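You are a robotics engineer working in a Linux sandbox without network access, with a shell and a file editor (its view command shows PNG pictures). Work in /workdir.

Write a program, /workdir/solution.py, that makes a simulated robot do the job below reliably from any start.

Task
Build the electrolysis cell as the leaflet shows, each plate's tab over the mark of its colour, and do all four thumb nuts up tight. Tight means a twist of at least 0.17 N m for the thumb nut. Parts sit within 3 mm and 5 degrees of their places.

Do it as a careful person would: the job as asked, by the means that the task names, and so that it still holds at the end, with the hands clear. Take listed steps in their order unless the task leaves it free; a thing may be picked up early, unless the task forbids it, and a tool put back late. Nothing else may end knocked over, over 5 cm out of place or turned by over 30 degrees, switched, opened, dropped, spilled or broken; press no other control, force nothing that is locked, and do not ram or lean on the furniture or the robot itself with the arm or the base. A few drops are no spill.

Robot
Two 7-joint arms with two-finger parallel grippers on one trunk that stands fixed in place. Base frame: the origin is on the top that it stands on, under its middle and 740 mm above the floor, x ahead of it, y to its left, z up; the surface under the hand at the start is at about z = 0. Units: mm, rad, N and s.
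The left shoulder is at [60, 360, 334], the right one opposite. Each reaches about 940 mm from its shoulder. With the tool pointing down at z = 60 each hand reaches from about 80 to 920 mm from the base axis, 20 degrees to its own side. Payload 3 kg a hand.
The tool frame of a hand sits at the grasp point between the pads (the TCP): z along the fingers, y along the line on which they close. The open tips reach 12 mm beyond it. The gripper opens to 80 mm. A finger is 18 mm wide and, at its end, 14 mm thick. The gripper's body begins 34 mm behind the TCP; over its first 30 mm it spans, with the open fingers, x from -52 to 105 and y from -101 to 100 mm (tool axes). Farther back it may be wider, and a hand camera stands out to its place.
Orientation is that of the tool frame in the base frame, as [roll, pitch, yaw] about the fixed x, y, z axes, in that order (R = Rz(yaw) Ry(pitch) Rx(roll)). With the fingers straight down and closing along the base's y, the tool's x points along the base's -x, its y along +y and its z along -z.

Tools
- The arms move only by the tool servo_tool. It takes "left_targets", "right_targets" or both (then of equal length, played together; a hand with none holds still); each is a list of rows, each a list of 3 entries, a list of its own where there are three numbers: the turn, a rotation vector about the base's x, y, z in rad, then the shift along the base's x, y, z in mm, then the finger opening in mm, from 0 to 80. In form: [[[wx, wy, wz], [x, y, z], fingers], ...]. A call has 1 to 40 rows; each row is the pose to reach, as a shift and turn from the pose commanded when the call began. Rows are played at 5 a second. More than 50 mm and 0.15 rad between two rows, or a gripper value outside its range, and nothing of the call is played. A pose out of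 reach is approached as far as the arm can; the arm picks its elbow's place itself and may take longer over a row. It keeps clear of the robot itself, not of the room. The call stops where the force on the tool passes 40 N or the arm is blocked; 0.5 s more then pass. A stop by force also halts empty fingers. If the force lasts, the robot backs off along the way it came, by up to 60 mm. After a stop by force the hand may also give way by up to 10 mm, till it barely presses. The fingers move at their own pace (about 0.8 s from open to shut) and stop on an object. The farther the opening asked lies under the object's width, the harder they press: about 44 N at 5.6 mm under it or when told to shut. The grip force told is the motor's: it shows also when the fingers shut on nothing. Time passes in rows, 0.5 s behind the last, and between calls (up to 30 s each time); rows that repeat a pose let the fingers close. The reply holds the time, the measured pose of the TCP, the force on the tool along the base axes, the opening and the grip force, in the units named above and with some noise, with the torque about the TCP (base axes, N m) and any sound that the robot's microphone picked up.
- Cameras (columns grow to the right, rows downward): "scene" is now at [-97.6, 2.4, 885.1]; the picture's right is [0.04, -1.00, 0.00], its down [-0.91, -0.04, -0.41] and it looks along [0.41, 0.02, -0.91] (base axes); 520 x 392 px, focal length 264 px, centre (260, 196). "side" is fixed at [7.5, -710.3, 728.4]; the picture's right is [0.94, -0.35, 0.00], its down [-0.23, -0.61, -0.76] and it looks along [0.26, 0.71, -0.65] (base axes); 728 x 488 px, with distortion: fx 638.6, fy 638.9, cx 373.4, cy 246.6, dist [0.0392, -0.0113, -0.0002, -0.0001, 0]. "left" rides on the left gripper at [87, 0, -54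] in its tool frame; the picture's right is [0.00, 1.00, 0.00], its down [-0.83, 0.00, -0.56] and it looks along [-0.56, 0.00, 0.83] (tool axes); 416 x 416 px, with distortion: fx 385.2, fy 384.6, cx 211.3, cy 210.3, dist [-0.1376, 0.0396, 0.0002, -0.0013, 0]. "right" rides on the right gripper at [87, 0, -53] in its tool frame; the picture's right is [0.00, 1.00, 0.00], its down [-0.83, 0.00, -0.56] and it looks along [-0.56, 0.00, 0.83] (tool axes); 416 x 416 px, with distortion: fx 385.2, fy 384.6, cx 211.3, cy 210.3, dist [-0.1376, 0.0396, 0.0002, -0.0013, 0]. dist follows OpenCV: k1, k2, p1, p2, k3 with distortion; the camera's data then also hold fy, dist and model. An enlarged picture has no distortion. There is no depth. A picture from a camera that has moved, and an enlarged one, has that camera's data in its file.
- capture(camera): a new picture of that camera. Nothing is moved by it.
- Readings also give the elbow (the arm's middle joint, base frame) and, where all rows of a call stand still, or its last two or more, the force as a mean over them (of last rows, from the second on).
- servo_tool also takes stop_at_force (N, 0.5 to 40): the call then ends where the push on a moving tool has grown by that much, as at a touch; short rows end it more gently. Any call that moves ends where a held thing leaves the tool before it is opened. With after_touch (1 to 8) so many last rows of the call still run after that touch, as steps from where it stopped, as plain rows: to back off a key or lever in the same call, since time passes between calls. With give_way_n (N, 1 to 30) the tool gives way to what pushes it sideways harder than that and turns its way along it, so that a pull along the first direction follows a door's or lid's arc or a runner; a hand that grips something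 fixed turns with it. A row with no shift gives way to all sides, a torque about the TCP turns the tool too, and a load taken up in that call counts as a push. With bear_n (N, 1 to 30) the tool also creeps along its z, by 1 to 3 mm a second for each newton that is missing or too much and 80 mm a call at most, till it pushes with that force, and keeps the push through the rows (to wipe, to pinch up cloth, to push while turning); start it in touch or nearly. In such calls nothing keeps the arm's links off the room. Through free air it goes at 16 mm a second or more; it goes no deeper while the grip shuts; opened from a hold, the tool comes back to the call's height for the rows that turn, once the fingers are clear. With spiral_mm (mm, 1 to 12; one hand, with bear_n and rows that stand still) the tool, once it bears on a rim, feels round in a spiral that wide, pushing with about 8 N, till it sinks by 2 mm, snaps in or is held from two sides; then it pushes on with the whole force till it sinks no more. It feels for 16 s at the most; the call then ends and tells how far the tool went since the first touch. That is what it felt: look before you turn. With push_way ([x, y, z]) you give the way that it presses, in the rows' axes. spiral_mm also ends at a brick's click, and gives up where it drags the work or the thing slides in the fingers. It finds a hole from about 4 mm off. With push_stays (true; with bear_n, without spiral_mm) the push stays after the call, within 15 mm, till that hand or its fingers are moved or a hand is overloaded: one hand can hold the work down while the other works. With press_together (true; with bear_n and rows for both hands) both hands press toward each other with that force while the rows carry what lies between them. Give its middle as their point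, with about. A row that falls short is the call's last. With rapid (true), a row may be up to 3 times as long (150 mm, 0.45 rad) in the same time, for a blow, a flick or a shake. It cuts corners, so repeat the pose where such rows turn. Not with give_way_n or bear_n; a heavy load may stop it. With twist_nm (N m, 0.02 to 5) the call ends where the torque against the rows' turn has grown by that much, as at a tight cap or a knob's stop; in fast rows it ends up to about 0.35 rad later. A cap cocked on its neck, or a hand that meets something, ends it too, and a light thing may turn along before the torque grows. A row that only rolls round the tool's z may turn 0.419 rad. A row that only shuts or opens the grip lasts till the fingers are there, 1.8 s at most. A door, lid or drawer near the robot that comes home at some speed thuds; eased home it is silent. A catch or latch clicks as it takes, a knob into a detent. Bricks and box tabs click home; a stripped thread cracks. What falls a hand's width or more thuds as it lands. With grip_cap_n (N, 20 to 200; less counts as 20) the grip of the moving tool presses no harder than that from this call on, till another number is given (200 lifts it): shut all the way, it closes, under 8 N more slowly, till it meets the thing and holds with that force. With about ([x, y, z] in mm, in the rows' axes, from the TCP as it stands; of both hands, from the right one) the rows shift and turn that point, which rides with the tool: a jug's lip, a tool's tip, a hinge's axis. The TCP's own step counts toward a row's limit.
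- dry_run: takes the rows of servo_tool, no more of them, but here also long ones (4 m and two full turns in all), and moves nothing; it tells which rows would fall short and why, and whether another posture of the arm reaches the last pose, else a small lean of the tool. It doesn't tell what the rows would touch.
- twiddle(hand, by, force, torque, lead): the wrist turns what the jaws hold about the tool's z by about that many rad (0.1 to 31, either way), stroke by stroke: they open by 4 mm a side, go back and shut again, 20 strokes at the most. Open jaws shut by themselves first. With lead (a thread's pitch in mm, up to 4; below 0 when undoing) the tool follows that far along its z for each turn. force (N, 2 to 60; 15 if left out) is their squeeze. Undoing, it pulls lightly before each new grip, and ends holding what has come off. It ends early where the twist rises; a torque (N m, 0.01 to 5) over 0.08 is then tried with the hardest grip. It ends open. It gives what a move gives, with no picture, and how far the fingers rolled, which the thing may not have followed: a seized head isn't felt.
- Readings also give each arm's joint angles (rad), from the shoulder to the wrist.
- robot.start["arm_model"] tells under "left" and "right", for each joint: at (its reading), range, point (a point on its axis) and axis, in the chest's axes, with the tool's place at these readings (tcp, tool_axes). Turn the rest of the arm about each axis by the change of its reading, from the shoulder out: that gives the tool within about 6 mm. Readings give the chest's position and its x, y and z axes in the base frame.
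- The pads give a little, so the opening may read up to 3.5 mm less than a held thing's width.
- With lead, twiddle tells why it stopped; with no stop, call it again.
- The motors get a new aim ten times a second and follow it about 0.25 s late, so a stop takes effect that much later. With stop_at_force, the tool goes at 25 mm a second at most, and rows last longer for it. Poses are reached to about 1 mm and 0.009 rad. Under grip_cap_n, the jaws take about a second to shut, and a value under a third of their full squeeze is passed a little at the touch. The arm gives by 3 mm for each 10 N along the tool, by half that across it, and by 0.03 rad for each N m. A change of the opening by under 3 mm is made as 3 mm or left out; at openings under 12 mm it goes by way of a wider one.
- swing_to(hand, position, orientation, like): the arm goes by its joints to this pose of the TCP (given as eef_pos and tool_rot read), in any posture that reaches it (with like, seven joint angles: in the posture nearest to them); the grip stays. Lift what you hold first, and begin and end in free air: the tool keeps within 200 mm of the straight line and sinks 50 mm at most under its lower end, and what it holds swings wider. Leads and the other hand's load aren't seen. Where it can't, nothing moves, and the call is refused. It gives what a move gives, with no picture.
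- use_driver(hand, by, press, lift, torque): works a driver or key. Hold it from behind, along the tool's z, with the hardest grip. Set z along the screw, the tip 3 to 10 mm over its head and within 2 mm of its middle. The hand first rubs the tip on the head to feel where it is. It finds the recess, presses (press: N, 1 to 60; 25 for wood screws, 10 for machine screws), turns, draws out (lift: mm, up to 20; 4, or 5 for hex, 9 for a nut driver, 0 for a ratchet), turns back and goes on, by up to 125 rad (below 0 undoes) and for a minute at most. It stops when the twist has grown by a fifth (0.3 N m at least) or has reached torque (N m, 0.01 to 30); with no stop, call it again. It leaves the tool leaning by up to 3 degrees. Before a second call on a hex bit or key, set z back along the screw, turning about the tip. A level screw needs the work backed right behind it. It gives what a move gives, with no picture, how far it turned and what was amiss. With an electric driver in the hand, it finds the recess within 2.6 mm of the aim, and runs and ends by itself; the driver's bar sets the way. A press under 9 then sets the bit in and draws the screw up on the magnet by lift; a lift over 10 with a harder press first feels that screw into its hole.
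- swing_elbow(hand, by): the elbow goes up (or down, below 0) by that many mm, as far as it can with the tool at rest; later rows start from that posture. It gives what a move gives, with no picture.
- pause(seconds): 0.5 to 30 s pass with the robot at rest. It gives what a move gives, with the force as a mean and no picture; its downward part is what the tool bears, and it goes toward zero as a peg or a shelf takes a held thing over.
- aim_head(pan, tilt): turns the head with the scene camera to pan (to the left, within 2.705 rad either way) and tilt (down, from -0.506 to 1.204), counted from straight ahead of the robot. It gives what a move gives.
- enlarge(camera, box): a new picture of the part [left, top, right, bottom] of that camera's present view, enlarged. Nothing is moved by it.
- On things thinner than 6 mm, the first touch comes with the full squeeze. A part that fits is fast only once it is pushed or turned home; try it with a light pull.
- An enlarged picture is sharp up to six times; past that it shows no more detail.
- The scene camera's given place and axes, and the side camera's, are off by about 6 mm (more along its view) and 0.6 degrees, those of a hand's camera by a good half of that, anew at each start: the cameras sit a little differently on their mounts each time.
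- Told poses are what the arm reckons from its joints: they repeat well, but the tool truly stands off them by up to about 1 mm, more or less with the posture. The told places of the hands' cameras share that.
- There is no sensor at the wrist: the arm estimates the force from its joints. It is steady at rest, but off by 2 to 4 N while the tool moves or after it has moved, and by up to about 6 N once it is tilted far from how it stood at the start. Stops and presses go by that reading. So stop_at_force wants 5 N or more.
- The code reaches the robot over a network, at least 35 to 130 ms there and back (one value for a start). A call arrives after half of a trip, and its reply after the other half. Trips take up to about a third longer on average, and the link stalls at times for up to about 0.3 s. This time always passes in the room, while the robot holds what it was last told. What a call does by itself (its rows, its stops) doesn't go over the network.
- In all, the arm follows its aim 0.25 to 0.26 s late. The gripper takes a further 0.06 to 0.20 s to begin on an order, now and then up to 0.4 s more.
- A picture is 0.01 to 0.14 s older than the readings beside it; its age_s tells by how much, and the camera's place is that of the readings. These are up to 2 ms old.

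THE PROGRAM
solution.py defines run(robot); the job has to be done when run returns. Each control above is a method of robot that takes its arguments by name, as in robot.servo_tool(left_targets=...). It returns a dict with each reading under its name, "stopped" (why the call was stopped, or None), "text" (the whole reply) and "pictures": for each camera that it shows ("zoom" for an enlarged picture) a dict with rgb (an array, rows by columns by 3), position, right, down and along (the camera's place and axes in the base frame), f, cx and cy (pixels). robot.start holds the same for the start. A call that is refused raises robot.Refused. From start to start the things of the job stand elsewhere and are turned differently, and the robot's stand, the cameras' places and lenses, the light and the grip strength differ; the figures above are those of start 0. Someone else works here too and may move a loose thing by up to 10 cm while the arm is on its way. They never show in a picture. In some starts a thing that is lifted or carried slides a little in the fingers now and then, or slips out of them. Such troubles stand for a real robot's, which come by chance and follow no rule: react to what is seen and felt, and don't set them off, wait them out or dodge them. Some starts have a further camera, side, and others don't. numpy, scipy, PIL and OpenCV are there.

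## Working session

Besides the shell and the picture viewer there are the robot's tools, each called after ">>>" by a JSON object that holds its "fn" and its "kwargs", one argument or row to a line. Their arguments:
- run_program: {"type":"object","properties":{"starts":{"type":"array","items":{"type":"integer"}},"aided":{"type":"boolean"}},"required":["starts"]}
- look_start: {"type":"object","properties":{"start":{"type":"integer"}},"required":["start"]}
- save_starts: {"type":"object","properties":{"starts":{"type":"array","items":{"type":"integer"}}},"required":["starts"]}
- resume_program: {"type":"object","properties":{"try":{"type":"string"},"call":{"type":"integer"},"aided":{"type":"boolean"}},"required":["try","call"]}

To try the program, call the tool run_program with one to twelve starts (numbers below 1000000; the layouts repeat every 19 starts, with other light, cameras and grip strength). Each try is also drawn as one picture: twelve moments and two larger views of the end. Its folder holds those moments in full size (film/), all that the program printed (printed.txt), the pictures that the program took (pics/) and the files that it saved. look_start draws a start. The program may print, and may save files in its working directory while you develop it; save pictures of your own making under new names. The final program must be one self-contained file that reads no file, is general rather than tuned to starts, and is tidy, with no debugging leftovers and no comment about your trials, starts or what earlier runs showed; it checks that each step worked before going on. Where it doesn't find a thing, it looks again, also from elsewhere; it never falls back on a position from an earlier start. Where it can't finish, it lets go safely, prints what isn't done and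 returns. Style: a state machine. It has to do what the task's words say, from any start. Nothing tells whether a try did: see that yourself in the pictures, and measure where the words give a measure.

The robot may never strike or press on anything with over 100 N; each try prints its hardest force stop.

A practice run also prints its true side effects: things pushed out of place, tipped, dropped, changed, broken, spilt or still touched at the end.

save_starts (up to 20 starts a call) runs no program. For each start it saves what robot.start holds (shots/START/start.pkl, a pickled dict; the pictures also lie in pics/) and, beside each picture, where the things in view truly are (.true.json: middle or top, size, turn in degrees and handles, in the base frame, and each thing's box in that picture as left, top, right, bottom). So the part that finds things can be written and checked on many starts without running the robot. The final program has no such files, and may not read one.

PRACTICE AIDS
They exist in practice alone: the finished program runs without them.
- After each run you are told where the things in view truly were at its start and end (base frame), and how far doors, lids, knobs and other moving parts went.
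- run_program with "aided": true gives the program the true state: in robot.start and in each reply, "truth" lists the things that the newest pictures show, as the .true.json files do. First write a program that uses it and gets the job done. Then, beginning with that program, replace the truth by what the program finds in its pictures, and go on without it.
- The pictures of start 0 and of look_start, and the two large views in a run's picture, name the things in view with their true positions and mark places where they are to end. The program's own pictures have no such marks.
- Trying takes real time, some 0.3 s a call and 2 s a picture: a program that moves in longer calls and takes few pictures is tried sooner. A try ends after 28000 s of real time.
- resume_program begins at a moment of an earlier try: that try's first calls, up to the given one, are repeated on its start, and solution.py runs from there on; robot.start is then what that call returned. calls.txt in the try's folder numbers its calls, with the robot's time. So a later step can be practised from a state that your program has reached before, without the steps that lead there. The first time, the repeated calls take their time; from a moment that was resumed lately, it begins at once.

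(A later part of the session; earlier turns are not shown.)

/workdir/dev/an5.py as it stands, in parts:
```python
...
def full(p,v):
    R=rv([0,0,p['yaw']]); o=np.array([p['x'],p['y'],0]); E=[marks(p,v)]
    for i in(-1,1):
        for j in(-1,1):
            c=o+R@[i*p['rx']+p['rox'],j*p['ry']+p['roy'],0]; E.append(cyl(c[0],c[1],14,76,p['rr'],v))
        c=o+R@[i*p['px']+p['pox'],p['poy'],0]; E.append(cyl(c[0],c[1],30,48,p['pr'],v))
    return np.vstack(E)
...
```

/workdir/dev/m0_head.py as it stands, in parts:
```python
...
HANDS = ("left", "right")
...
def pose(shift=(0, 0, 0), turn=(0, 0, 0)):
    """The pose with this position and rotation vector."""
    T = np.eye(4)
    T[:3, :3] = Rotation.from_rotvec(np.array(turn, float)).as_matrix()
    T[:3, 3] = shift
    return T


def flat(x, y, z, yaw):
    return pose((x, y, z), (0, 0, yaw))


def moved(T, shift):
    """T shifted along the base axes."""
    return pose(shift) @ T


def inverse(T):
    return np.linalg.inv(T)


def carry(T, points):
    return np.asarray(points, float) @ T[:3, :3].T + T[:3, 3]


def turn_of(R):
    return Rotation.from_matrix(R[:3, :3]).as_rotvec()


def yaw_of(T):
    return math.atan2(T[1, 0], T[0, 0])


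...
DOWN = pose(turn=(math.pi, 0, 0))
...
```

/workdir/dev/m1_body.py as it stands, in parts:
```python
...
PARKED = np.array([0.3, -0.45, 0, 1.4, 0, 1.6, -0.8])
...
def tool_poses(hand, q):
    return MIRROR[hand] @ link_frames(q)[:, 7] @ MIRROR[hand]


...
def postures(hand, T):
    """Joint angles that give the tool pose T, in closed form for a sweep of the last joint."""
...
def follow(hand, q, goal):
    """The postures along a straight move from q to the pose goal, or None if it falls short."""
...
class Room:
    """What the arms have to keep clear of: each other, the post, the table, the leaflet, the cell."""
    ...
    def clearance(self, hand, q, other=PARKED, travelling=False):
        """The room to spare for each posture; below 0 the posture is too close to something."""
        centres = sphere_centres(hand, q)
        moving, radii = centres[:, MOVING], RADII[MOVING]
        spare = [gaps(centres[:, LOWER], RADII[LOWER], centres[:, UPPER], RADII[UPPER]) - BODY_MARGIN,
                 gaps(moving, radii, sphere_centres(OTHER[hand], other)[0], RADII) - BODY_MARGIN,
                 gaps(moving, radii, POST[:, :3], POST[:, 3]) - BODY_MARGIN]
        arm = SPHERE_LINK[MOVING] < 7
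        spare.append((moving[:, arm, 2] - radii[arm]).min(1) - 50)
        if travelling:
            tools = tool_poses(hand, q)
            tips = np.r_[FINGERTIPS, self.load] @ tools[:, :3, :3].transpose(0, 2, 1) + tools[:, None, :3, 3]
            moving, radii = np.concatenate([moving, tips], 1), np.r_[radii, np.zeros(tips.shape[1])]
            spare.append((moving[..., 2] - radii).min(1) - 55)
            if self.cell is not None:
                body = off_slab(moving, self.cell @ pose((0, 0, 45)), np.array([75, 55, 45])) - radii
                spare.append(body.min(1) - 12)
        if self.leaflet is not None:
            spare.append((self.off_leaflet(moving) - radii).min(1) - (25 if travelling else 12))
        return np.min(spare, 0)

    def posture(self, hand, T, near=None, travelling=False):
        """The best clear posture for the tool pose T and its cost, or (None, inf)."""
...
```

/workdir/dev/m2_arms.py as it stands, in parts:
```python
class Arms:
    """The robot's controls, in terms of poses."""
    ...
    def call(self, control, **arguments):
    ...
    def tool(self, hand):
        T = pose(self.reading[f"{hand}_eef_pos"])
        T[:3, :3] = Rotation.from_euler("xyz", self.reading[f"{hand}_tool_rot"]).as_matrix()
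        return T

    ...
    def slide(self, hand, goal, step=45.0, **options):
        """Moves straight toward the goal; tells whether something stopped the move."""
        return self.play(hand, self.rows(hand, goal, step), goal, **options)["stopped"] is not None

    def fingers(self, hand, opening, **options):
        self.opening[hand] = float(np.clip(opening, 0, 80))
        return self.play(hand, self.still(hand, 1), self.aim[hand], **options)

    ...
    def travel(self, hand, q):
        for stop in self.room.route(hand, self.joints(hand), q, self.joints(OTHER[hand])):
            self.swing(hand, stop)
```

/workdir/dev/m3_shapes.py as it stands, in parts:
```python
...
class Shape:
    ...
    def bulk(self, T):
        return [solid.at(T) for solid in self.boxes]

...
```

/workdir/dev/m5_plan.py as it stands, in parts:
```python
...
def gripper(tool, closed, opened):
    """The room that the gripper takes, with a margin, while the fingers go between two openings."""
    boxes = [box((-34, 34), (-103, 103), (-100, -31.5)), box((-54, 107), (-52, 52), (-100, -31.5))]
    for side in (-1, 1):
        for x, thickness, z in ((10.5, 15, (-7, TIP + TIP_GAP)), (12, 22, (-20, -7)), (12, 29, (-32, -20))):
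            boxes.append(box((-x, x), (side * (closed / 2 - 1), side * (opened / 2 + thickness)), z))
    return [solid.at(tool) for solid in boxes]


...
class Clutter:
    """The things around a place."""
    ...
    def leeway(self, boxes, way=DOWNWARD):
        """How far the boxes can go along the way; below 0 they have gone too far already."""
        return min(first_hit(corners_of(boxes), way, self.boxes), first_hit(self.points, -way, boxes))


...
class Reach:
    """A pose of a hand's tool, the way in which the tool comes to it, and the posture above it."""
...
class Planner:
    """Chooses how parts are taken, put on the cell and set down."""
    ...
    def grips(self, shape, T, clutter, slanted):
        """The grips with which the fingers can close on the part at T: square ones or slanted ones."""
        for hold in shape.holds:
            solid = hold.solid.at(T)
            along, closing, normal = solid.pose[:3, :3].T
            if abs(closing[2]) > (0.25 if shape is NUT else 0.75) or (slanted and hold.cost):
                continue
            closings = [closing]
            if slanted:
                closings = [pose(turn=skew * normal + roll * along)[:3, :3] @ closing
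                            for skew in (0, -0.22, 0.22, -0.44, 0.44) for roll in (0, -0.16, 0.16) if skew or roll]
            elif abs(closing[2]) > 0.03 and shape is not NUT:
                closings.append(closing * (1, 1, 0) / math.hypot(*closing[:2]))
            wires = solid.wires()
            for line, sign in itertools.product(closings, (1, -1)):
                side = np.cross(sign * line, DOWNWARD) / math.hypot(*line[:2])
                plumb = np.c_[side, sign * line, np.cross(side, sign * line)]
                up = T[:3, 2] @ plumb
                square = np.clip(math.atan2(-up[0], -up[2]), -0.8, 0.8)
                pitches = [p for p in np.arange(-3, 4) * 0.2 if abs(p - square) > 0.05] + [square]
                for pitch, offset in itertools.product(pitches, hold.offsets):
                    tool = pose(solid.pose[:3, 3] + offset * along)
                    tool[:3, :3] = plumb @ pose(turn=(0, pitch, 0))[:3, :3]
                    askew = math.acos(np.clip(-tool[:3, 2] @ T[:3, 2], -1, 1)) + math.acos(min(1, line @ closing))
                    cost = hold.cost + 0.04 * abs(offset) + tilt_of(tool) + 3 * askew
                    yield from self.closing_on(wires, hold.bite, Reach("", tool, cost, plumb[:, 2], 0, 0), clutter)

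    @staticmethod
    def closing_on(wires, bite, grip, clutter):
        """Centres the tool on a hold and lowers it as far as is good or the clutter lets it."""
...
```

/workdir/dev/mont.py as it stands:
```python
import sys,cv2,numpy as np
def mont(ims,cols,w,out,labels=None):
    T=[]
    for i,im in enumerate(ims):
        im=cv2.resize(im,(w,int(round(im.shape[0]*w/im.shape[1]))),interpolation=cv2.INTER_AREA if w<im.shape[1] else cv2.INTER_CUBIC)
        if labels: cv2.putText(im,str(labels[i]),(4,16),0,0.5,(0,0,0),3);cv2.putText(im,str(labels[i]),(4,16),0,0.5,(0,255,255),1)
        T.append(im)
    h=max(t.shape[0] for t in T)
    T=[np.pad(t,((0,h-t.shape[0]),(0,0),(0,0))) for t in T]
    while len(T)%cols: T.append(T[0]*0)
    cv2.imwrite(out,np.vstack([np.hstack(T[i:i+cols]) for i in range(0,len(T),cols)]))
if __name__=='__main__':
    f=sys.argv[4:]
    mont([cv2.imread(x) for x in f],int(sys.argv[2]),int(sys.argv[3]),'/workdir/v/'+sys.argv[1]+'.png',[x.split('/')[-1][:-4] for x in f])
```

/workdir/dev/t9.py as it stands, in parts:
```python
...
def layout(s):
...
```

View /workdir/v/a.png

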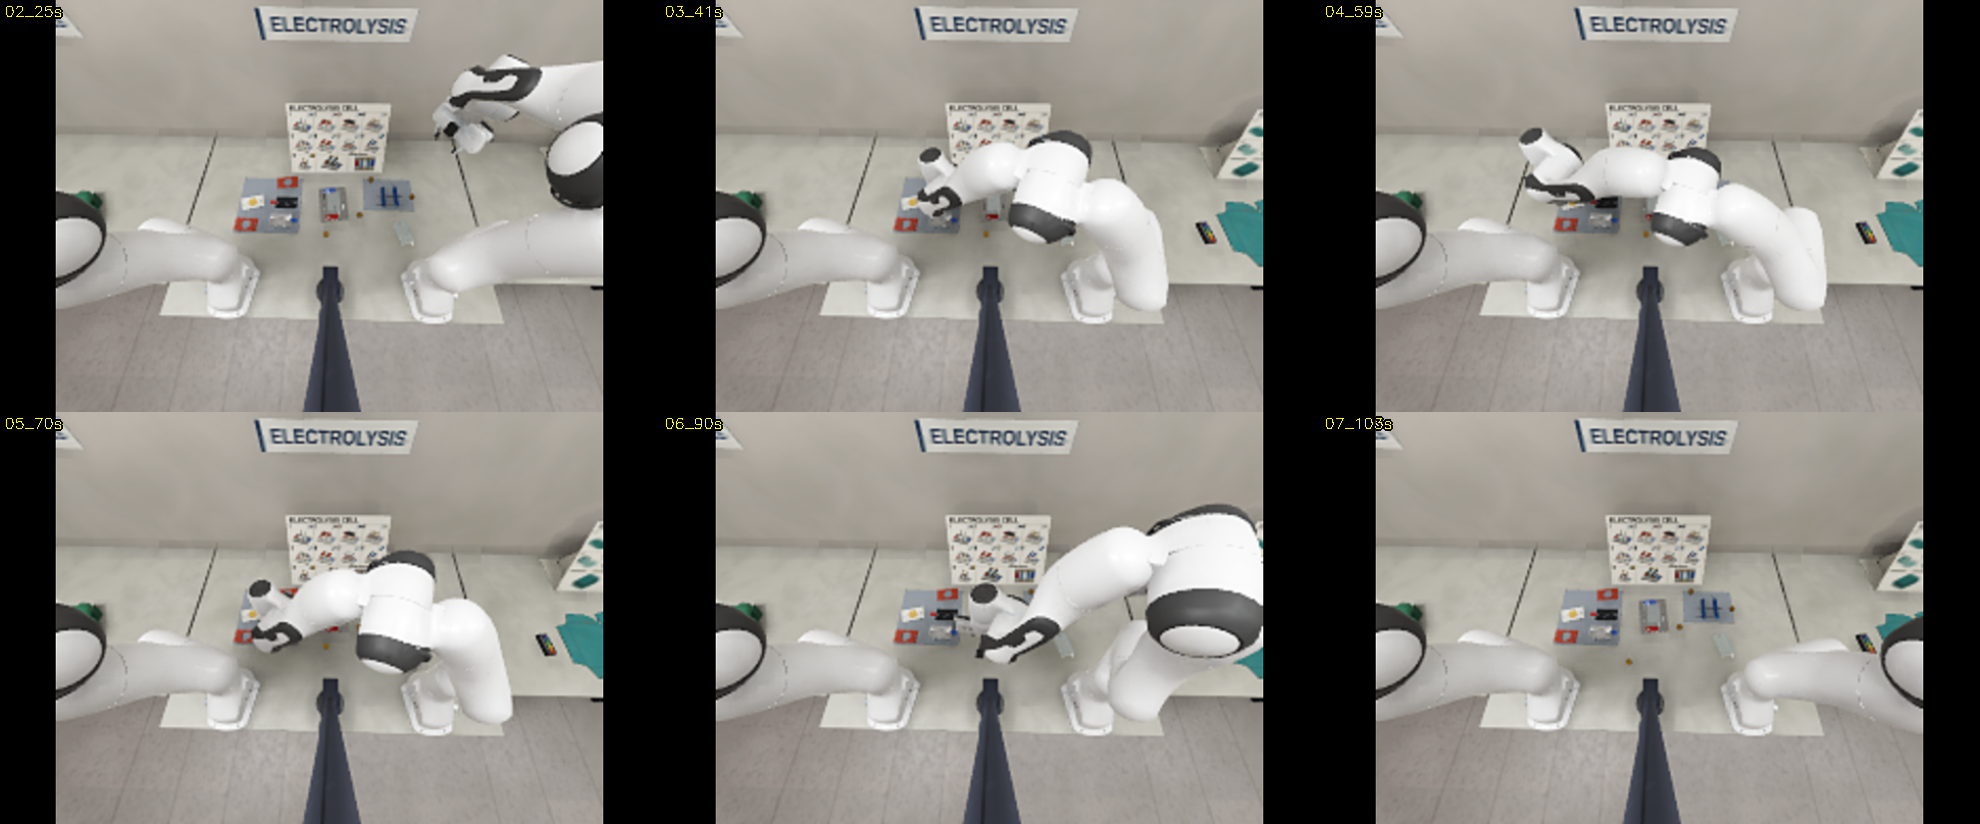

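```bash
cd /workdir/dev; cat > t10.py <<'E'
from t9 import *
for s,xy in ((3,(154,-234)),(1,(611,-273)),(11,(587,-276))):
    room,things,fixed=layout(s); P=Planner(room,lambda h:PARKED)
    print('layout',s,'cell',room.cell[:3,3],math.degrees(yaw_of(room.cell)),'leaflet',room.leaflet[:3,3],math.degrees(yaw_of(room.leaflet)))
    k=min(range(len(things)),key=lambda k:np.linalg.norm(things[k][1][:2,3]-xy)); sh,T=things[k]
    boxes=fixed+[b for j,(q,X) in enumerate(things) if j!=k for b in q.bulk(X)]
    drop=Clutter(boxes,T[:3,3]).leeway(sh.bulk(T),DOWNWARD)
    if abs(drop)<3: T=moved(T,(0,0,-drop))
    for sl in(False,True):
      G=list(P.grips(sh,T,Clutter(boxes,T[:3,3]),sl)); print(' drop',drop,'grips',len(G))
      best=[]
      for g in G:
        for h in HANDS:
            q=postures(h,g.tool); q=q[abs(q[:,4])<1.9]
            if len(q):
                c=room.clearance(h,q); L=room.leaflet; room.leaflet=None; c2=room.clearance(h,q); room.leaflet=L
                best.append((c.max(),c2.max(),h,round(g.cost,1),g.tool[:3,2],g.tool[:3,0],g.tool[:3,3],q[c.argmax()]))
      best.sort(key=lambda b:-b[0])
      for b in best[:5]: print('  ',round(b[0],1),round(b[1],1),*b[2:])
E
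python3 t10.py
cat > e10.py <<'E'


def run(robot):
    room = Room(); A = Arms(robot, room)
    rows=[[[0,0,0],[-25*k,0,30*k],80] for k in (1,2,3,4)]
    A.call('servo_tool',left_targets=rows,right_targets=rows)
    for h in HANDS: A.travel(h,PARKED)
    A.call('aim_head',pan=0,tilt=.7)
    h='right'
    for R in (pose(turn=(0,0,0)),pose(turn=(0,0,math.pi/2)),pose(turn=(0,0,math.pi))):
        T=pose((330,0,520))@pose(turn=(math.pi/2,0,0))@pose(turn=(0,math.pi,0))@R
        q,c=room.posture(h,T)
        print(q,c)
        if q is None: continue
        A.travel(h,q); S=A.call('capture',camera='scene')['pictures']['scene']
        d=carry(T,(0,0,-60))-S['position']; u=S['cx']+S['f']*d@S['right']/(d@S['along']); v=S['cy']+S['f']*d@S['down']/(d@S['along'])
        A.call('enlarge',camera='scene',box=[int(u-80),int(v-60),int(u+80),int(v+60)])
E
cat m0_head.py m1_body.py m2_arms.py e10.py > ../solution.py
```

```text
layout 3 cell [180. -79.   0.] 1.0 leaflet [ 453.56 -119.63    0.  ] -2.0000000000000067
 drop -0.0 grips 86
   -16.2 -16.2 left 3.6 [ 0.25 -0.3  -0.92] [-0.58  0.72 -0.39] [ 141.18 -218.17   24.65] [ 1.89  0.69 -0.42  2.24 -0.1  -0.06  0.81]
   -16.2 -16.2 right 3.6 [ 0.25 -0.3  -0.92] [-0.58  0.72 -0.39] [ 141.18 -218.17   24.65] [ 1.1   0.55  0.59  2.9   1.81 -0.53  0.81]
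   -16.2 -16.2 left 4.4 [ 0.25 -0.3  -0.92] [-0.58  0.72 -0.39] [ 141.18 -218.17   24.65] [ 1.89  0.69 -0.42  2.24 -0.1  -0.06  0.81]
   -16.2 -16.2 right 4.4 [ 0.25 -0.3  -0.92] [-0.58  0.72 -0.39] [ 141.18 -218.17   24.65] [ 1.1   0.55  0.59  2.9   1.81 -0.53  0.81]
   -16.9 -16.9 left 2.4 [ 0.25 -0.3  -0.92] [ 0.58 -0.72  0.39] [ 141.18 -218.17   16.97] [ 1.89  0.71 -0.41  2.23 -0.04 -0.07 -2.38]
 drop -0.0 grips 135
   -6.1 -6.1 right 3.5 [ 0.09 -0.18 -0.98] [-0.44  0.88 -0.2 ] [ 136.3  -212.18   19.67] [ 1.73  0.33 -0.01  2.98  1.84 -0.06  1.  ]
   -6.1 -6.1 right 4.3 [ 0.09 -0.18 -0.98] [-0.44  0.88 -0.2 ] [ 136.3  -212.18   19.67] [ 1.73  0.33 -0.01  2.98  1.84 -0.06  1.  ]
   -6.1 -6.1 left 3.5 [ 0.09 -0.18 -0.98] [-0.44  0.88 -0.2 ] [ 136.3  -212.18   19.67] [ 1.48  0.62 -0.06  2.19 -0.22  0.15  0.54]
   -6.1 -6.1 left 4.3 [ 0.09 -0.18 -0.98] [-0.44  0.88 -0.2 ] [ 136.3  -212.18   19.67] [ 1.48  0.62 -0.06  2.19 -0.22  0.15  0.54]
   -6.8 -6.8 right 2.7 [ 0.09 -0.18 -0.98] [ 0.44 -0.88  0.2 ] [ 136.3  -212.18   14.53] [ 1.91  0.37 -0.17  2.97  1.87  0.   -2.15]
layout 1 cell [179. -48.   0.] -109.0 leaflet [533.51 -31.68   0.  ] 0.9999999999999846
 drop -0.0 grips 0
 drop -0.0 grips 0
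layout 11 cell [276. -14.   0.] -88.0 leaflet [522.74 -32.73   0.  ] 3.9999999999999876
 drop -0.0 grips 0
 drop -0.0 grips 0
```

>>> {"fn": "run_program", "kwargs": {
  "starts": [3]
}}

```text
start 3: the program ran to its end; ended at 20 s after 13 calls; force stops 0; side effects: none; picture: runs/017_start3/film.png
truly, at the start (base frame, mm): cell base middle [180.0, -79.0, 40.0], turned 1.0 degrees; cell gasket middle [237.0, 298.0, 19.0], turned -90.0 degrees; anode plate middle [319.0, 148.0, 20.0], turned -86.0 degrees; membrane frame middle [362.0, 302.0, 6.0], turned -91.0 degrees; cathode plate middle [223.0, 173.0, 20.0], turned -89.0 degrees; cell gasket middle [403.0, 166.0, 17.0], turned -93.0 degrees; top cell block middle [154.0, -234.0, 9.0], turned -51.0 degrees; clamp bar middle [355.0, -284.0, 18.0], turned -81.0 degrees; clamp bar middle [350.0, -351.0, 18.0], turned -94.0 degrees; thumb nut middle [325.0, -58.0, 8.0], turned 67.0 degrees; thumb nut middle [294.0, -197.0, 12.0], turned 3.0 degrees; thumb nut middle [318.0, -430.0, 8.0], turned 173.0 degrees; thumb nut middle [398.0, -42.0, 8.0], turned 33.0 degrees; leaflet middle [550.0, -123.0, 133.0], turned -92.0 degrees
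truly, at the end (base frame, mm): cell base middle [180.0, -79.0, 40.0], turned 1.0 degrees; cell gasket middle [237.0, 298.0, 19.0], turned -90.0 degrees; anode plate middle [319.0, 148.0, 20.0], turned -86.0 degrees; membrane frame middle [362.0, 302.0, 6.0], turned -91.0 degrees; cathode plate middle [223.0, 173.0, 20.0], turned -89.0 degrees; cell gasket middle [403.0, 166.0, 17.0], turned -93.0 degrees; top cell block middle [154.0, -234.0, 9.0], turned -51.0 degrees; clamp bar middle [355.0, -284.0, 18.0], turned -81.0 degrees; clamp bar middle [350.0, -351.0, 18.0], turned -94.0 degrees; thumb nut middle [325.0, -58.0, 8.0], turned 67.0 degrees; thumb nut middle [294.0, -197.0, 12.0], turned 3.0 degrees; thumb nut middle [318.0, -430.0, 8.0], turned 173.0 degrees; thumb nut middle [398.0, -42.0, 8.0], turned 33.0 degrees
[ 1.99166562 -1.30498424 -0.99545742  2.81372405  0.12782721 -0.16655395
  0.50104027] 0.2542697867914427
[ 2.01718044 -1.31826743 -0.88670843  2.77426305  0.6411871  -0.16485646
  1.65271812] 0.368599409898199
solution.py:424: UserWarning: Gimbal lock detected. Setting third angle to zero since it is not possible to uniquely determine all angles.
  A.travel(h,q); S=A.call('capture',camera='scene')['pictures']['scene']
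[ 1.99197597 -1.30532411 -0.99363055  2.81351441  0.13572874 -0.16654799
 -2.64687919] 0.25419433343128817
```

```bash
cd /workdir; ls runs/017_start3/pics; python3 dev/mont.py a 3 660 runs/017_start3/pics/*zoom*.png
```

```text
000_left.json
000_left.png
000_right.json
000_right.png
000_scene.json
000_scene.png
000_side.json
000_side.png
007_scene.json
007_scene.png
008_zoom.json
008_zoom.png
010_scene.json
010_scene.png
011_zoom.json
011_zoom.png
014_scene.json
014_scene.png
015_zoom.json
015_zoom.png
```

View /workdir/v/a.png

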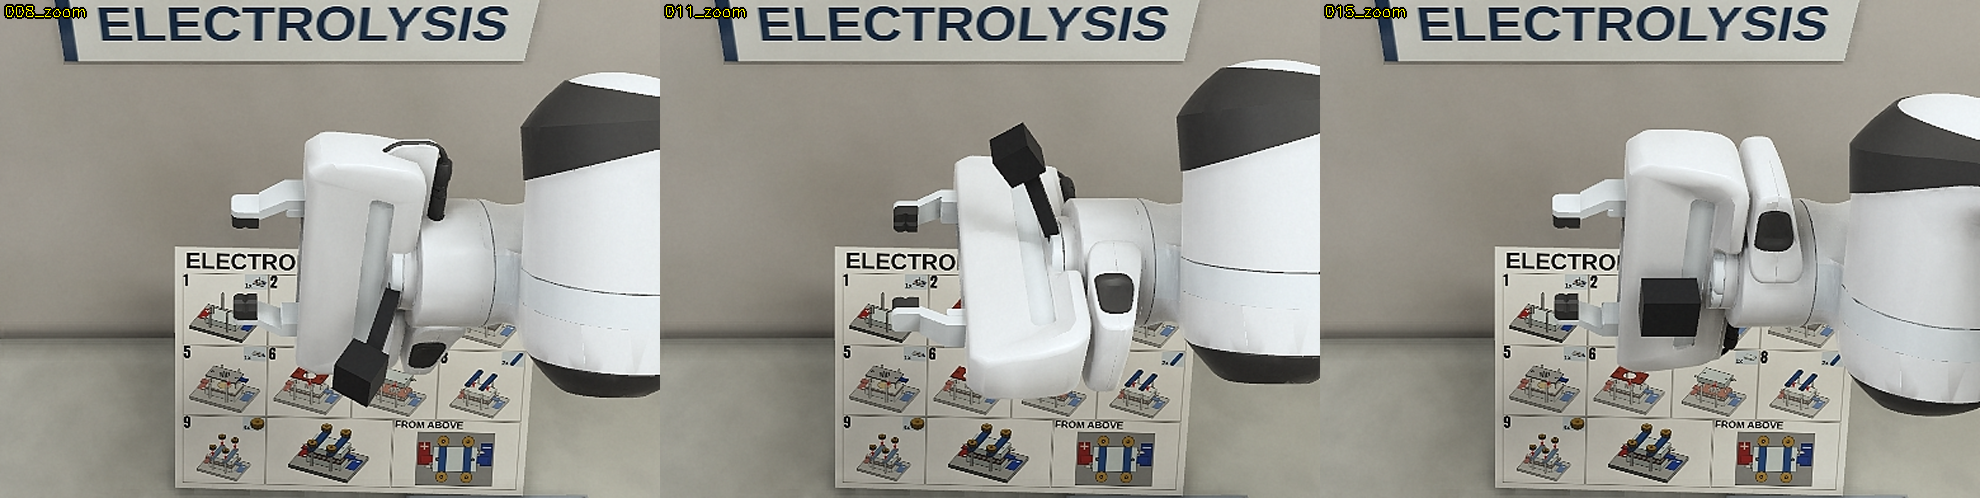

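```bash
cd /workdir/dev; cat > e11.py <<'E'


def run(robot):
    room = Room(); A = Arms(robot, room); room.cell=flat(180,-79,0,.02); room.leaflet=flat(453.56,-119.63,0,-.035)
    rows=[[[0,0,0],[-25*k,0,30*k],80] for k in (1,2,3,4)]
    A.call('servo_tool',left_targets=rows,right_targets=rows)
    for h in HANDS: A.travel(h,PARKED)
    h='left'
    T=lambda x,d,z: flat(x,-38.5+d,z,math.pi/2)@DOWN
    A.travel(h,room.posture(h,T(205,45,130))[0]); A.fingers(h,0)
    for x,d in ((205,47),(205,38),(205,31),(205,24),(240,38),(280,31)):
        A.slide(h,T(x,d,70)); A.slide(h,T(x,d,16),step=5,stop_at_force=5); print(x,d,A.tool(h)[:3,3],A.reading['stopped']); A.slide(h,moved(A.tool(h),(0,0,50)))
    A.slide(h,T(240,38,140)); A.fingers(h,80)
    B=flat(154,-234,9,math.radians(-51))
    for off,skew,pitch in ((-27,0,0),(-27,.22,0),(-27,.44,0),(-27,.44,.2),(-35,.22,0),(-35,.44,0),(-35,0,.3),(-27,-.22,0),(-27,-.44,0)):
      for flip in (0,math.pi):
        G=B@flat(off,0,8,skew)@pose(turn=(0,-pitch,0))@flat(0,0,0,flip)@DOWN
        q=postures(h,G); q=q[abs(q[:,4])<1.9]
        q1,c=room.posture(h,moved(G,(0,40,130)))
        if q1 is None: print(off,skew,pitch,flip,'no high'); continue
        A.travel(h,q1); t=A.tool(h)
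        r=A.call('dry_run',left_targets=[[turn_of(X@inverse(t)).tolist(),(X-t)[:3,3].tolist(),70] for X in (moved(G,(0,0,45)),G)])
        print(off,skew,pitch,round(flip),round(room.clearance(h,q).max(),1) if len(q) else None,r['text'][:260].replace('\n',' '))
E
cat m0_head.py m1_body.py m2_arms.py e11.py > ../solution.py
```

```text
(no output)
```

>>> {"fn": "run_program", "kwargs": {
  "starts": [3]
}}

```text
start 3: the program ran to its end; ended at 73 s after 50 calls; force stops 0; side effects: none; picture: runs/018_start3/film.png
truly, at the start (base frame, mm): cell base middle [180.0, -79.0, 40.0], turned 1.0 degrees; cell gasket middle [237.0, 298.0, 19.0], turned -90.0 degrees; anode plate middle [319.0, 148.0, 20.0], turned -86.0 degrees; membrane frame middle [362.0, 302.0, 6.0], turned -91.0 degrees; cathode plate middle [223.0, 173.0, 20.0], turned -89.0 degrees; cell gasket middle [403.0, 166.0, 17.0], turned -93.0 degrees; top cell block middle [154.0, -234.0, 9.0], turned -51.0 degrees; clamp bar middle [355.0, -284.0, 18.0], turned -81.0 degrees; clamp bar middle [350.0, -351.0, 18.0], turned -94.0 degrees; thumb nut middle [325.0, -58.0, 8.0], turned 67.0 degrees; thumb nut middle [294.0, -197.0, 12.0], turned 3.0 degrees; thumb nut middle [318.0, -430.0, 8.0], turned 173.0 degrees; thumb nut middle [398.0, -42.0, 8.0], turned 33.0 degrees; leaflet middle [550.0, -123.0, 133.0], turned -92.0 degrees
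truly, at the end (base frame, mm): cell base middle [180.0, -79.0, 40.0], turned 1.0 degrees; cell gasket middle [237.0, 298.0, 19.0], turned -90.0 degrees; anode plate middle [319.0, 148.0, 20.0], turned -86.0 degrees; membrane frame middle [362.0, 302.0, 6.0], turned -91.0 degrees; cathode plate middle [223.0, 173.0, 20.0], turned -89.0 degrees; cell gasket middle [403.0, 166.0, 17.0], turned -93.0 degrees; top cell block middle [154.0, -234.0, 9.0], turned -51.0 degrees; clamp bar middle [355.0, -284.0, 18.0], turned -81.0 degrees; clamp bar middle [350.0, -351.0, 18.0], turned -94.0 degrees; thumb nut middle [325.0, -58.0, 8.0], turned 67.0 degrees; thumb nut middle [294.0, -197.0, 12.0], turned 3.0 degrees; thumb nut middle [318.0, -430.0, 8.0], turned 173.0 degrees; thumb nut middle [398.0, -42.0, 8.0], turned 33.0 degrees; leaflet middle [550.0, -123.0, 133.0], turned -92.0 degrees
the row's line, as far along as the tool got
240 38 [239.8  -0.6  15.9] None
280 31 [280.1  -7.9  16.1] None
-27 0 0 0 no high
-27 0 0 3 -28.9 left hand would fall short: row 1, 2 (row 1: the arm would meet the robot's body; short by 58.0 mm and 0.0 rad; no clear posture reaches the last pose from here; it does with the tool turned by [-0.524, 0.052, 0.0] rad about the base axes)
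-27 0.22 0 0 no high
-27 0.22 0 3 -35.9 left hand would fall short: row 1, 2 (row 1: the arm would meet the robot's body; short by 61.0 mm and 0.0 rad; no clear posture reaches the last pose from here)
-27 0.44 0 0 no high
-27 0.44 0 3 -37.8 left hand would fall short: row 1, 2 (row 1: the arm would meet the robot's body; short by 63.0 mm and 0.0 rad; no clear posture reaches the last pose from here)
-27 0.44 0.2 0 no high
-27 0.44 0.2 3 -37.5 left hand would fall short: row 1, 2 (row 1: the arm would meet the robot's body; short by 65.0 mm and 0.0 rad; no clear posture reaches the last pose from here)
-35 0.22 0 0 no high
-35 0.22 0 3 -31.6 left hand would fall short: row 1, 2 (row 1: the arm would meet the robot's body; short by 62.0 mm and 0.0 rad; no clear posture reaches the last pose from here)
-35 0.44 0 0 no high
-35 0.44 0 3 -34.6 left hand would fall short: row 1, 2 (row 1: the arm would meet the robot's body; short by 62.0 mm and 0.0 rad; no clear posture reaches the last pose from here)
-35 0 0.3 0 -10.3 left hand would fall short: row 1, 2 (row 1: the arm would meet the robot's body; short by 34.0 mm and 0.0 rad; no clear posture reaches the last pose from here; it does with the tool turned by [-0.262, 0.017, -0.052] rad about the base axes)
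-35 0 0.3 3 -10.3 left hand would fall short: row 1, 2 (row 1: the arm would meet the robot's body; short by 31.0 mm and 0.0 rad; no clear posture reaches the last pose from here; it does with the tool turned by [-0.157, 0.192, -0.07] rad about the base axes)
-27 -0.22 0 0 no high
-27 -0.22 0 3 -18.0 left hand would fall short: row 1, 2 (row 1: the arm would meet the robot's body; short by 34.0 mm and 0.0 rad; no clear posture reaches the last pose from here; it does with the tool turned by [-0.227, 0.471, 0.0] rad about the base axes)
-27 -0.44 0 0 -11.2 left hand would fall short: row 1, 2 (row 1: the arm would meet the robot's body; short by 26.0 mm and 0.0 rad; no clear posture reaches the last pose from here; it does with the tool turned by [-0.227, 0.14, 0.0] rad about the base axes)
-27 -0.44 0 3 -4.6 every row is in reach
```

```bash
cd /workdir; head -7 runs/018_start3/printed.txt | cut -c1-200
```

```text
205 47 [205.3   8.6  34.4] stopped in row 9 (left hand): the force on the tool changed by as much as was asked; the commanded pose now lies on the row's line, as far along as the tool got
205 38 [204.9  -0.7  35. ] stopped in row 9 (left hand): the force on the tool changed by as much as was asked; the commanded pose now lies on the row's line, as far along as the tool got
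205 31 [206.1  -7.7  34.4] stopped in row 9 (left hand): the force on the tool changed by as much as was asked; the commanded pose now lies on the row's line, as far along as the tool got
205 24 [204.6 -14.6  24.5] stopped in row 11 (left hand): the force on the tool changed by as much as was asked; the commanded pose now lies on the row's line, as far along as the tool got
240 38 [239.8  -0.6  15.9] None
280 31 [280.1  -7.9  16.1] None
-27 0 0 0 no high
```

```bash
cd /workdir/dev; python3 - <<'E'
s=open('m5_plan.py').read()
s=s.replace('''    boxes = [box((-34, 34), (-103, 103), (-100, -31.5)), box((-54, 107), (-52, 52), (-100, -31.5))]
''','''    boxes = [box((-27, 27), (-103, 103), (-100, -31.5)), box((-34, 34), (-103, 103), (-100, -55)),
             box((-54, 70), (-24, 24), (-100, -43)), box((66, 107), (-22, 22), (-85, -31.5))]
''')
s=s.replace('''                for pitch, offset in itertools.product(pitches, hold.offsets):
''','''                for pitch, offset in itertools.product(pitches, np.multiply(hold.offsets, 1.3 if slanted else 1)):
''')
open('m5_plan.py','w').write(s)
s=open('m1_body.py').read()
s=s.replace("(25 if travelling else 12)","(25 if travelling else 6)")
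open('m1_body.py','w').write(s)
E
python3 t10.py; python3 t9.py 1 3 11
```

```text
layout 3 cell [180. -79.   0.] 1.0 leaflet [ 453.56 -119.63    0.  ] -2.0000000000000067
 drop -0.0 grips 83
   -16.9 -16.9 right 2.4 [ 0.25 -0.3  -0.92] [-0.58  0.72 -0.39] [ 141.18 -218.17   16.97] [ 1.28  0.54  0.45  2.88  1.84 -0.44  0.81]
   -16.9 -16.9 left 2.4 [ 0.25 -0.3  -0.92] [ 0.58 -0.72  0.39] [ 141.18 -218.17   16.97] [ 1.89  0.71 -0.41  2.23 -0.04 -0.07 -2.38]
   -16.9 -16.9 left 2.4 [ 0.25 -0.3  -0.92] [-0.58  0.72 -0.39] [ 141.18 -218.17   16.97] [ 1.88  0.71 -0.41  2.23 -0.14 -0.07  0.85]
   -16.9 -16.9 right 2.4 [ 0.25 -0.3  -0.92] [ 0.58 -0.72  0.39] [ 141.18 -218.17   16.97] [ 1.35  0.53  0.38  2.87  1.89 -0.41 -2.38]
   -18.0 -18.0 left 3.7 [ 0.36 -0.44 -0.83] [ 0.52 -0.64  0.56] [ 150.1  -229.19   25.33] [ 1.44  0.65 -0.07  2.02 -1.85  0.25 -0.84]
 drop -0.0 grips 208
   1.3 1.3 left 2.8 [ 0.  0. -1.] [-0.24  0.97  0.  ] [ 134.15 -206.17   14.  ] [ 1.26  0.64  0.16  2.09 -0.23  0.42  0.27]
   -7.3 -7.3 left 5.5 [-0.19  0.16 -0.97] [-0.2   0.96  0.2 ] [ 135.9  -207.07   22.48] [ 0.36  1.29  1.16  1.86 -1.13  1.15  0.65]
   -7.4 -7.4 left 6.2 [-0.19  0.16 -0.97] [-0.2   0.96  0.2 ] [ 135.84 -207.08   22.1 ] [ 0.58  0.96  0.85  1.91 -0.72  0.88  0.46]
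   -8.5 -8.5 left 2.3 [ 0.  0. -1.] [-0.24  0.97  0.  ] [ 140.03 -216.84   14.  ] [ 0.7   0.86  0.71  1.98 -0.93  0.66  0.69]
   -9.5 -9.5 left 5.5 [-0.19  0.16 -0.97] [ 0.2  -0.96 -0.2 ] [ 135.9  -207.07   22.48] [ 1.02  0.72  0.38  1.95 -0.14  0.73 -3.03]
layout 1 cell [179. -48.   0.] -109.0 leaflet [533.51 -31.68   0.  ] 0.9999999999999846
 drop -0.0 grips 0
 drop -0.0 grips 0
layout 11 cell [276. -14.   0.] -88.0 leaflet [522.74 -32.73   0.  ] 3.9999999999999876
 drop -0.0 grips 6
   10.3 99.2 right 1.8 [ 0.01  0.39 -0.92] [-0.02 -0.92 -0.39] [ 586.96 -278.36   15.79] [ 0.19  0.58 -0.07  2.17  0.97  0.54 -2.3 ]
   10.3 99.2 right 2.5 [ 0.01  0.39 -0.92] [-0.02 -0.92 -0.39] [ 586.96 -278.36   15.79] [ 0.19  0.58 -0.07  2.17  0.97  0.54 -2.3 ]
   9.7 99.2 right 1.8 [ 0.11  0.37 -0.92] [-0.25 -0.89 -0.39] [ 586.35 -278.27   15.79] [-0.72  0.78  0.69  2.3  -0.39  0.17 -1.11]
   9.7 99.2 right 2.5 [ 0.11  0.37 -0.92] [-0.25 -0.89 -0.39] [ 586.35 -278.27   15.79] [-0.72  0.78  0.69  2.3  -0.39  0.17 -1.11]
   1.6 100.8 right 2.0 [ 0.2   0.33 -0.92] [-0.47 -0.79 -0.39] [ 585.79 -278.02   17.33] [-0.72  0.79  0.63  2.3  -0.8   0.07 -0.5 ]
 drop -0.0 grips 131
   13.4 101.9 right 3.7 [-0.03  0.41 -0.91] [-0.31 -0.87 -0.38] [ 588.27 -277.87   20.79] [ 1.91 -1.46 -1.95  2.11 -1.29  0.91 -0.57]
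   13.3 101.5 right 4.3 [-0.03  0.41 -0.91] [-0.31 -0.87 -0.38] [ 588.21 -277.85   20.39] [ 1.83 -1.71 -1.84  2.1  -1.49  1.14 -0.54]
   13.0 102.0 right 4.5 [-0.02  0.42 -0.91] [-0.35 -0.86 -0.38] [ 588.44 -277.2    20.87] [ 1.92 -1.42 -1.97  2.12 -1.28  0.86 -0.54]
   12.9 101.6 right 5.1 [-0.02  0.42 -0.91] [-0.35 -0.86 -0.38] [ 588.38 -277.18   20.48] [-1.03  1.07  0.97  2.17 -0.87  0.55 -0.73]
   12.8 102.1 right 4.8 [ 0.    0.41 -0.91] [-0.38 -0.84 -0.38] [ 588.33 -277.24   20.78] [-1.16  1.27  1.09  2.15 -1.16  0.7  -0.54]
1 gask/21:r3.6w29t21(1s) top :l5.1w56t23(1s) clam/9:l1.8w16t9(1s) thum:NONE[ 611. -273.    8.](6s)
3 gask/14:l3.5w56t12(5s) memb:l2.8w56f(1s) cath:r3.4w56f(1s) gask/26:r3.7w29t26(1s) top :NONE[ 154. -234.    9.](9s)
11 gask/22:l3.6w29t23(3s) memb:l2.6w56f(0s) gask/17:l13.0w54f(2s)->[400. -35.   2.]t0(2s) thum:r13.1w24t23(0s)->[400. -70.   8.]t23(2s)
```

```bash
cd /workdir/dev; python3 - <<'E'
s=open('m5_plan.py').read()
s=s.replace('''             box((-54, 70), (-24, 24), (-100, -43)), box((66, 107), (-22, 22), (-85, -31.5))]
''','''             box((-54, 80), (-24, 24), (-100, -43)), Box(pose((87, 0, -54), (0, -0.59, 0)), np.full(3, 16.0))]
''').replace("box((-54, 80), (-24, 24), (-100, -43)), Box","box((-54, 0), (-24, 24), (-100, -43)), box((0, 80), (-10, 10), (-100, -55)),\n             Box")
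s=s.replace('''                pitches = [p for p in np.arange(-3, 4) * 0.2 if abs(p - square) > 0.05] + [square]
''','''                pitches = [p for p in (0, -0.2, 0.2, -0.35, 0.35, -0.47, 0.47, -0.6, 0.6) if abs(p - square) > 0.05] + [square]
''')
s=s.replace('''                    yield from self.closing_on(wires, hold.bite, Reach("", tool, cost, plumb[:, 2], 0, 0), clutter)
''','''                    way = tool[:3, 2] if slanted else plumb[:, 2]
                    yield from self.closing_on(wires, hold.bite, Reach("", tool, cost, way, 0, 0), clutter)
''')
open('m5_plan.py','w').write(s)
E
cat >> t10.py <<'E'
      if s==3 and sl:
        for b in best[:3]:
            h=b[2]; q=b[-1]; T0=tool_poses(h,q)[0]; print('post',room.posture(h,T0,PARKED))
            for dz in (10,20,30,45,80,110):
                p=follow(h,q,moved(T0,(0,0,dz))); print(dz,None if p is None else room.clearance(h,p).round(1))
E
python3 t10.py
```

```text
layout 3 cell [180. -79.   0.] 1.0 leaflet [ 453.56 -119.63    0.  ] -2.0000000000000067
 drop -0.0 grips 134
   -11.8 -11.8 left 4.0 [ 0.22 -0.27 -0.94] [ 0.59 -0.73  0.34] [ 135.3  -210.91   28.27] [ 1.81  0.64 -0.36  2.25 -0.22  0.   -2.26]
   -11.8 -11.8 left 4.8 [ 0.22 -0.27 -0.94] [ 0.59 -0.73  0.34] [ 135.3  -210.91   28.27] [ 1.81  0.64 -0.36  2.25 -0.22  0.   -2.26]
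   -11.8 -11.8 right 4.0 [ 0.22 -0.27 -0.94] [ 0.59 -0.73  0.34] [ 135.3  -210.91   28.27] [ 0.98  0.54  0.71  2.92  1.77 -0.54 -2.3 ]
   -11.8 -11.8 right 4.8 [ 0.22 -0.27 -0.94] [ 0.59 -0.73  0.34] [ 135.3  -210.91   28.27] [ 0.98  0.54  0.71  2.92  1.77 -0.54 -2.3 ]
   -11.8 -11.8 left 4.0 [ 0.22 -0.27 -0.94] [-0.59  0.73 -0.34] [ 135.3  -210.91   28.27] [ 1.76  0.63 -0.34  2.24 -0.42  0.01  1.04]
 drop -0.0 grips 236
   1.3 1.3 left 2.8 [ 0.  0. -1.] [-0.24  0.97  0.  ] [ 134.15 -206.17   14.  ] [ 1.26  0.64  0.16  2.09 -0.23  0.42  0.27]
   -8.5 -8.5 left 2.3 [ 0.  0. -1.] [-0.24  0.97  0.  ] [ 140.03 -216.84   14.  ] [ 0.7   0.86  0.71  1.98 -0.93  0.66  0.69]
   -8.7 -8.7 left 5.6 [-0.19  0.16 -0.97] [-0.2   0.96  0.2 ] [ 136.26 -208.57   22.48] [ 0.45  1.13  1.02  1.88 -0.94  1.02  0.58]
   -8.7 -8.7 left 6.2 [-0.19  0.16 -0.97] [-0.2   0.96  0.2 ] [ 136.18 -208.51   22.1 ] [-2.83 -1.43 -1.89  1.85 -1.26  1.27  0.69]
   -9.9 -9.9 left 5.6 [-0.19  0.16 -0.97] [ 0.2  -0.96 -0.2 ] [ 136.26 -208.57   22.48] [ 1.43  0.67 -0.02  1.94  0.27  0.74 -3.3 ]
post (array([ 1.43,  0.63,  0.01,  2.1 , -0.01,  0.41,  0.12]), np.float64(2.9771883336116276))
10 [2.]
20 [2.6]
30 [ 2.2 -0.5]
45 [ 2.3 -5.4]
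80 [  2.6  -3.8  -8.4 -10.2]
110 [  2.3  -5.1  -9.5 -10.1  -9.7]
post (None, inf)
10 [-8.1]
20 [-8.]
30 [-7.9 -6.6]
45 [-7.8 -7.6]
80 [ -8.   -6.2 -10.9 -12.7]
110 [ -7.8  -7.3 -11.8 -12.5 -12. ]
post (None, inf)
10 [-7.4]
20 [-5.9]
30 [-6.6 -3.4]
45 [-5.4  1.3]
80 [-5.9 -0.5  4.1  2.6]
110 [-5.5  0.9  4.8  2.   2.9]
layout 1 cell [179. -48.   0.] -109.0 leaflet [533.51 -31.68   0.  ] 0.9999999999999846
 drop -0.0 grips 11
   21.2 89.9 right 4.2 [-0.06  0.56 -0.83] [ 0.09 -0.82 -0.56] [ 611.38 -276.62   25.36] [ 1.87 -1.69 -1.86  2.   -1.26  1.03 -1.11]
   21.2 89.9 right 5.0 [-0.06  0.56 -0.83] [ 0.09 -0.82 -0.56] [ 611.38 -276.62   25.36] [ 1.87 -1.69 -1.86  2.   -1.26  1.03 -1.11]
   20.9 89.9 right 4.2 [ 0.09  0.56 -0.83] [-0.13 -0.82 -0.56] [ 610.43 -276.6    25.36] [-0.85  0.89  0.83  2.21 -0.04  0.29 -1.61]
   20.9 89.9 right 5.0 [ 0.09  0.56 -0.83] [-0.13 -0.82 -0.56] [ 610.43 -276.6    25.36] [-0.85  0.89  0.83  2.21 -0.04  0.29 -1.61]
   11.3 93.7 right 2.1 [-0.05  0.45 -0.89] [ 0.09 -0.89 -0.45] [ 611.29 -275.8    16.08] [-0.84  0.94  0.83  2.1  -0.42  0.49 -1.5 ]
 drop -0.0 grips 190
   16.2 96.5 right 4.1 [-0.07  0.47 -0.88] [-0.21 -0.87 -0.45] [ 611.87 -278.91   21.07] [-0.96  1.07  0.94  2.07 -0.62  0.6  -1.07]
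   16.0 96.6 right 5.6 [ 0.05  0.47 -0.88] [ 0.23 -0.86 -0.45] [ 610.35 -278.91   21.07] [-0.37  0.66  0.45  2.16  0.61  0.39 -2.38]
   16.0 96.1 right 4.8 [-0.07  0.47 -0.88] [-0.21 -0.87 -0.45] [ 611.84 -278.69   20.68] [ 1.97 -1.44 -1.96  2.01 -1.13  0.9  -0.8 ]
   15.8 96.2 right 6.1 [ 0.05  0.47 -0.88] [ 0.23 -0.86 -0.45] [ 610.37 -278.7    20.68] [-0.88  0.94  0.84  2.17 -0.47  0.36 -1.61]
   15.8 96.6 right 4.7 [-0.09  0.47 -0.88] [-0.18 -0.88 -0.45] [ 612.1  -278.91   21.16] [ 0.47  0.7  -0.43  2.    1.09  0.9  -2.19]
layout 11 cell [276. -14.   0.] -88.0 leaflet [522.74 -32.73   0.  ] 3.9999999999999876
 drop -0.0 grips 31
   25.7 89.9 right 4.2 [ 0.01  0.56 -0.83] [-0.01 -0.83 -0.56] [ 586.94 -279.64   25.36] [-1.09  1.1   0.98  2.2  -0.66  0.47 -1.3 ]
   25.7 89.9 right 5.0 [ 0.01  0.56 -0.83] [-0.01 -0.83 -0.56] [ 586.94 -279.64   25.36] [-1.09  1.1   0.98  2.2  -0.66  0.47 -1.3 ]
   25.4 89.9 right 4.2 [-0.14  0.55 -0.83] [ 0.2  -0.8  -0.56] [ 587.88 -279.53   25.36] [-0.85  0.89  0.83  2.13 -0.11  0.59 -1.88]
   25.4 89.9 right 5.0 [-0.14  0.55 -0.83] [ 0.2  -0.8  -0.56] [ 587.88 -279.53   25.36] [-0.85  0.89  0.83  2.13 -0.11  0.59 -1.88]
   24.2 89.9 right 4.2 [ 0.16  0.54 -0.83] [-0.23 -0.79 -0.56] [ 586.   -279.5    25.36] [-0.99  0.96  0.87  2.31 -0.48  0.17 -1.19]
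 drop -0.0 grips 458
   22.1 96.5 right 4.1 [-0.01  0.47 -0.88] [-0.32 -0.84 -0.45] [ 587.15 -281.97   21.07] [ 1.86 -1.51 -1.95  2.12 -1.3   0.89 -0.61]
   21.8 96.1 right 4.8 [-0.01  0.47 -0.88] [-0.32 -0.84 -0.45] [ 587.14 -281.75   20.68] [-0.84  0.85  0.8   2.23 -0.24  0.38 -1.23]
   21.8 96.6 right 4.7 [-0.03  0.47 -0.88] [-0.28 -0.85 -0.45] [ 587.37 -282.     21.16] [-1.29  1.55  1.22  2.11 -1.31  0.94 -0.65]
   21.6 96.2 right 5.3 [-0.03  0.47 -0.88] [-0.28 -0.85 -0.45] [ 587.36 -281.79   20.77] [-0.81  0.83  0.78  2.22 -0.18  0.4  -1.3 ]
   21.0 96.6 right 5.6 [ 0.03  0.47 -0.88] [-0.38 -0.81 -0.45] [ 586.62 -281.93   21.07] [-1.21  1.32  1.09  2.16 -1.17  0.67 -0.57]
```

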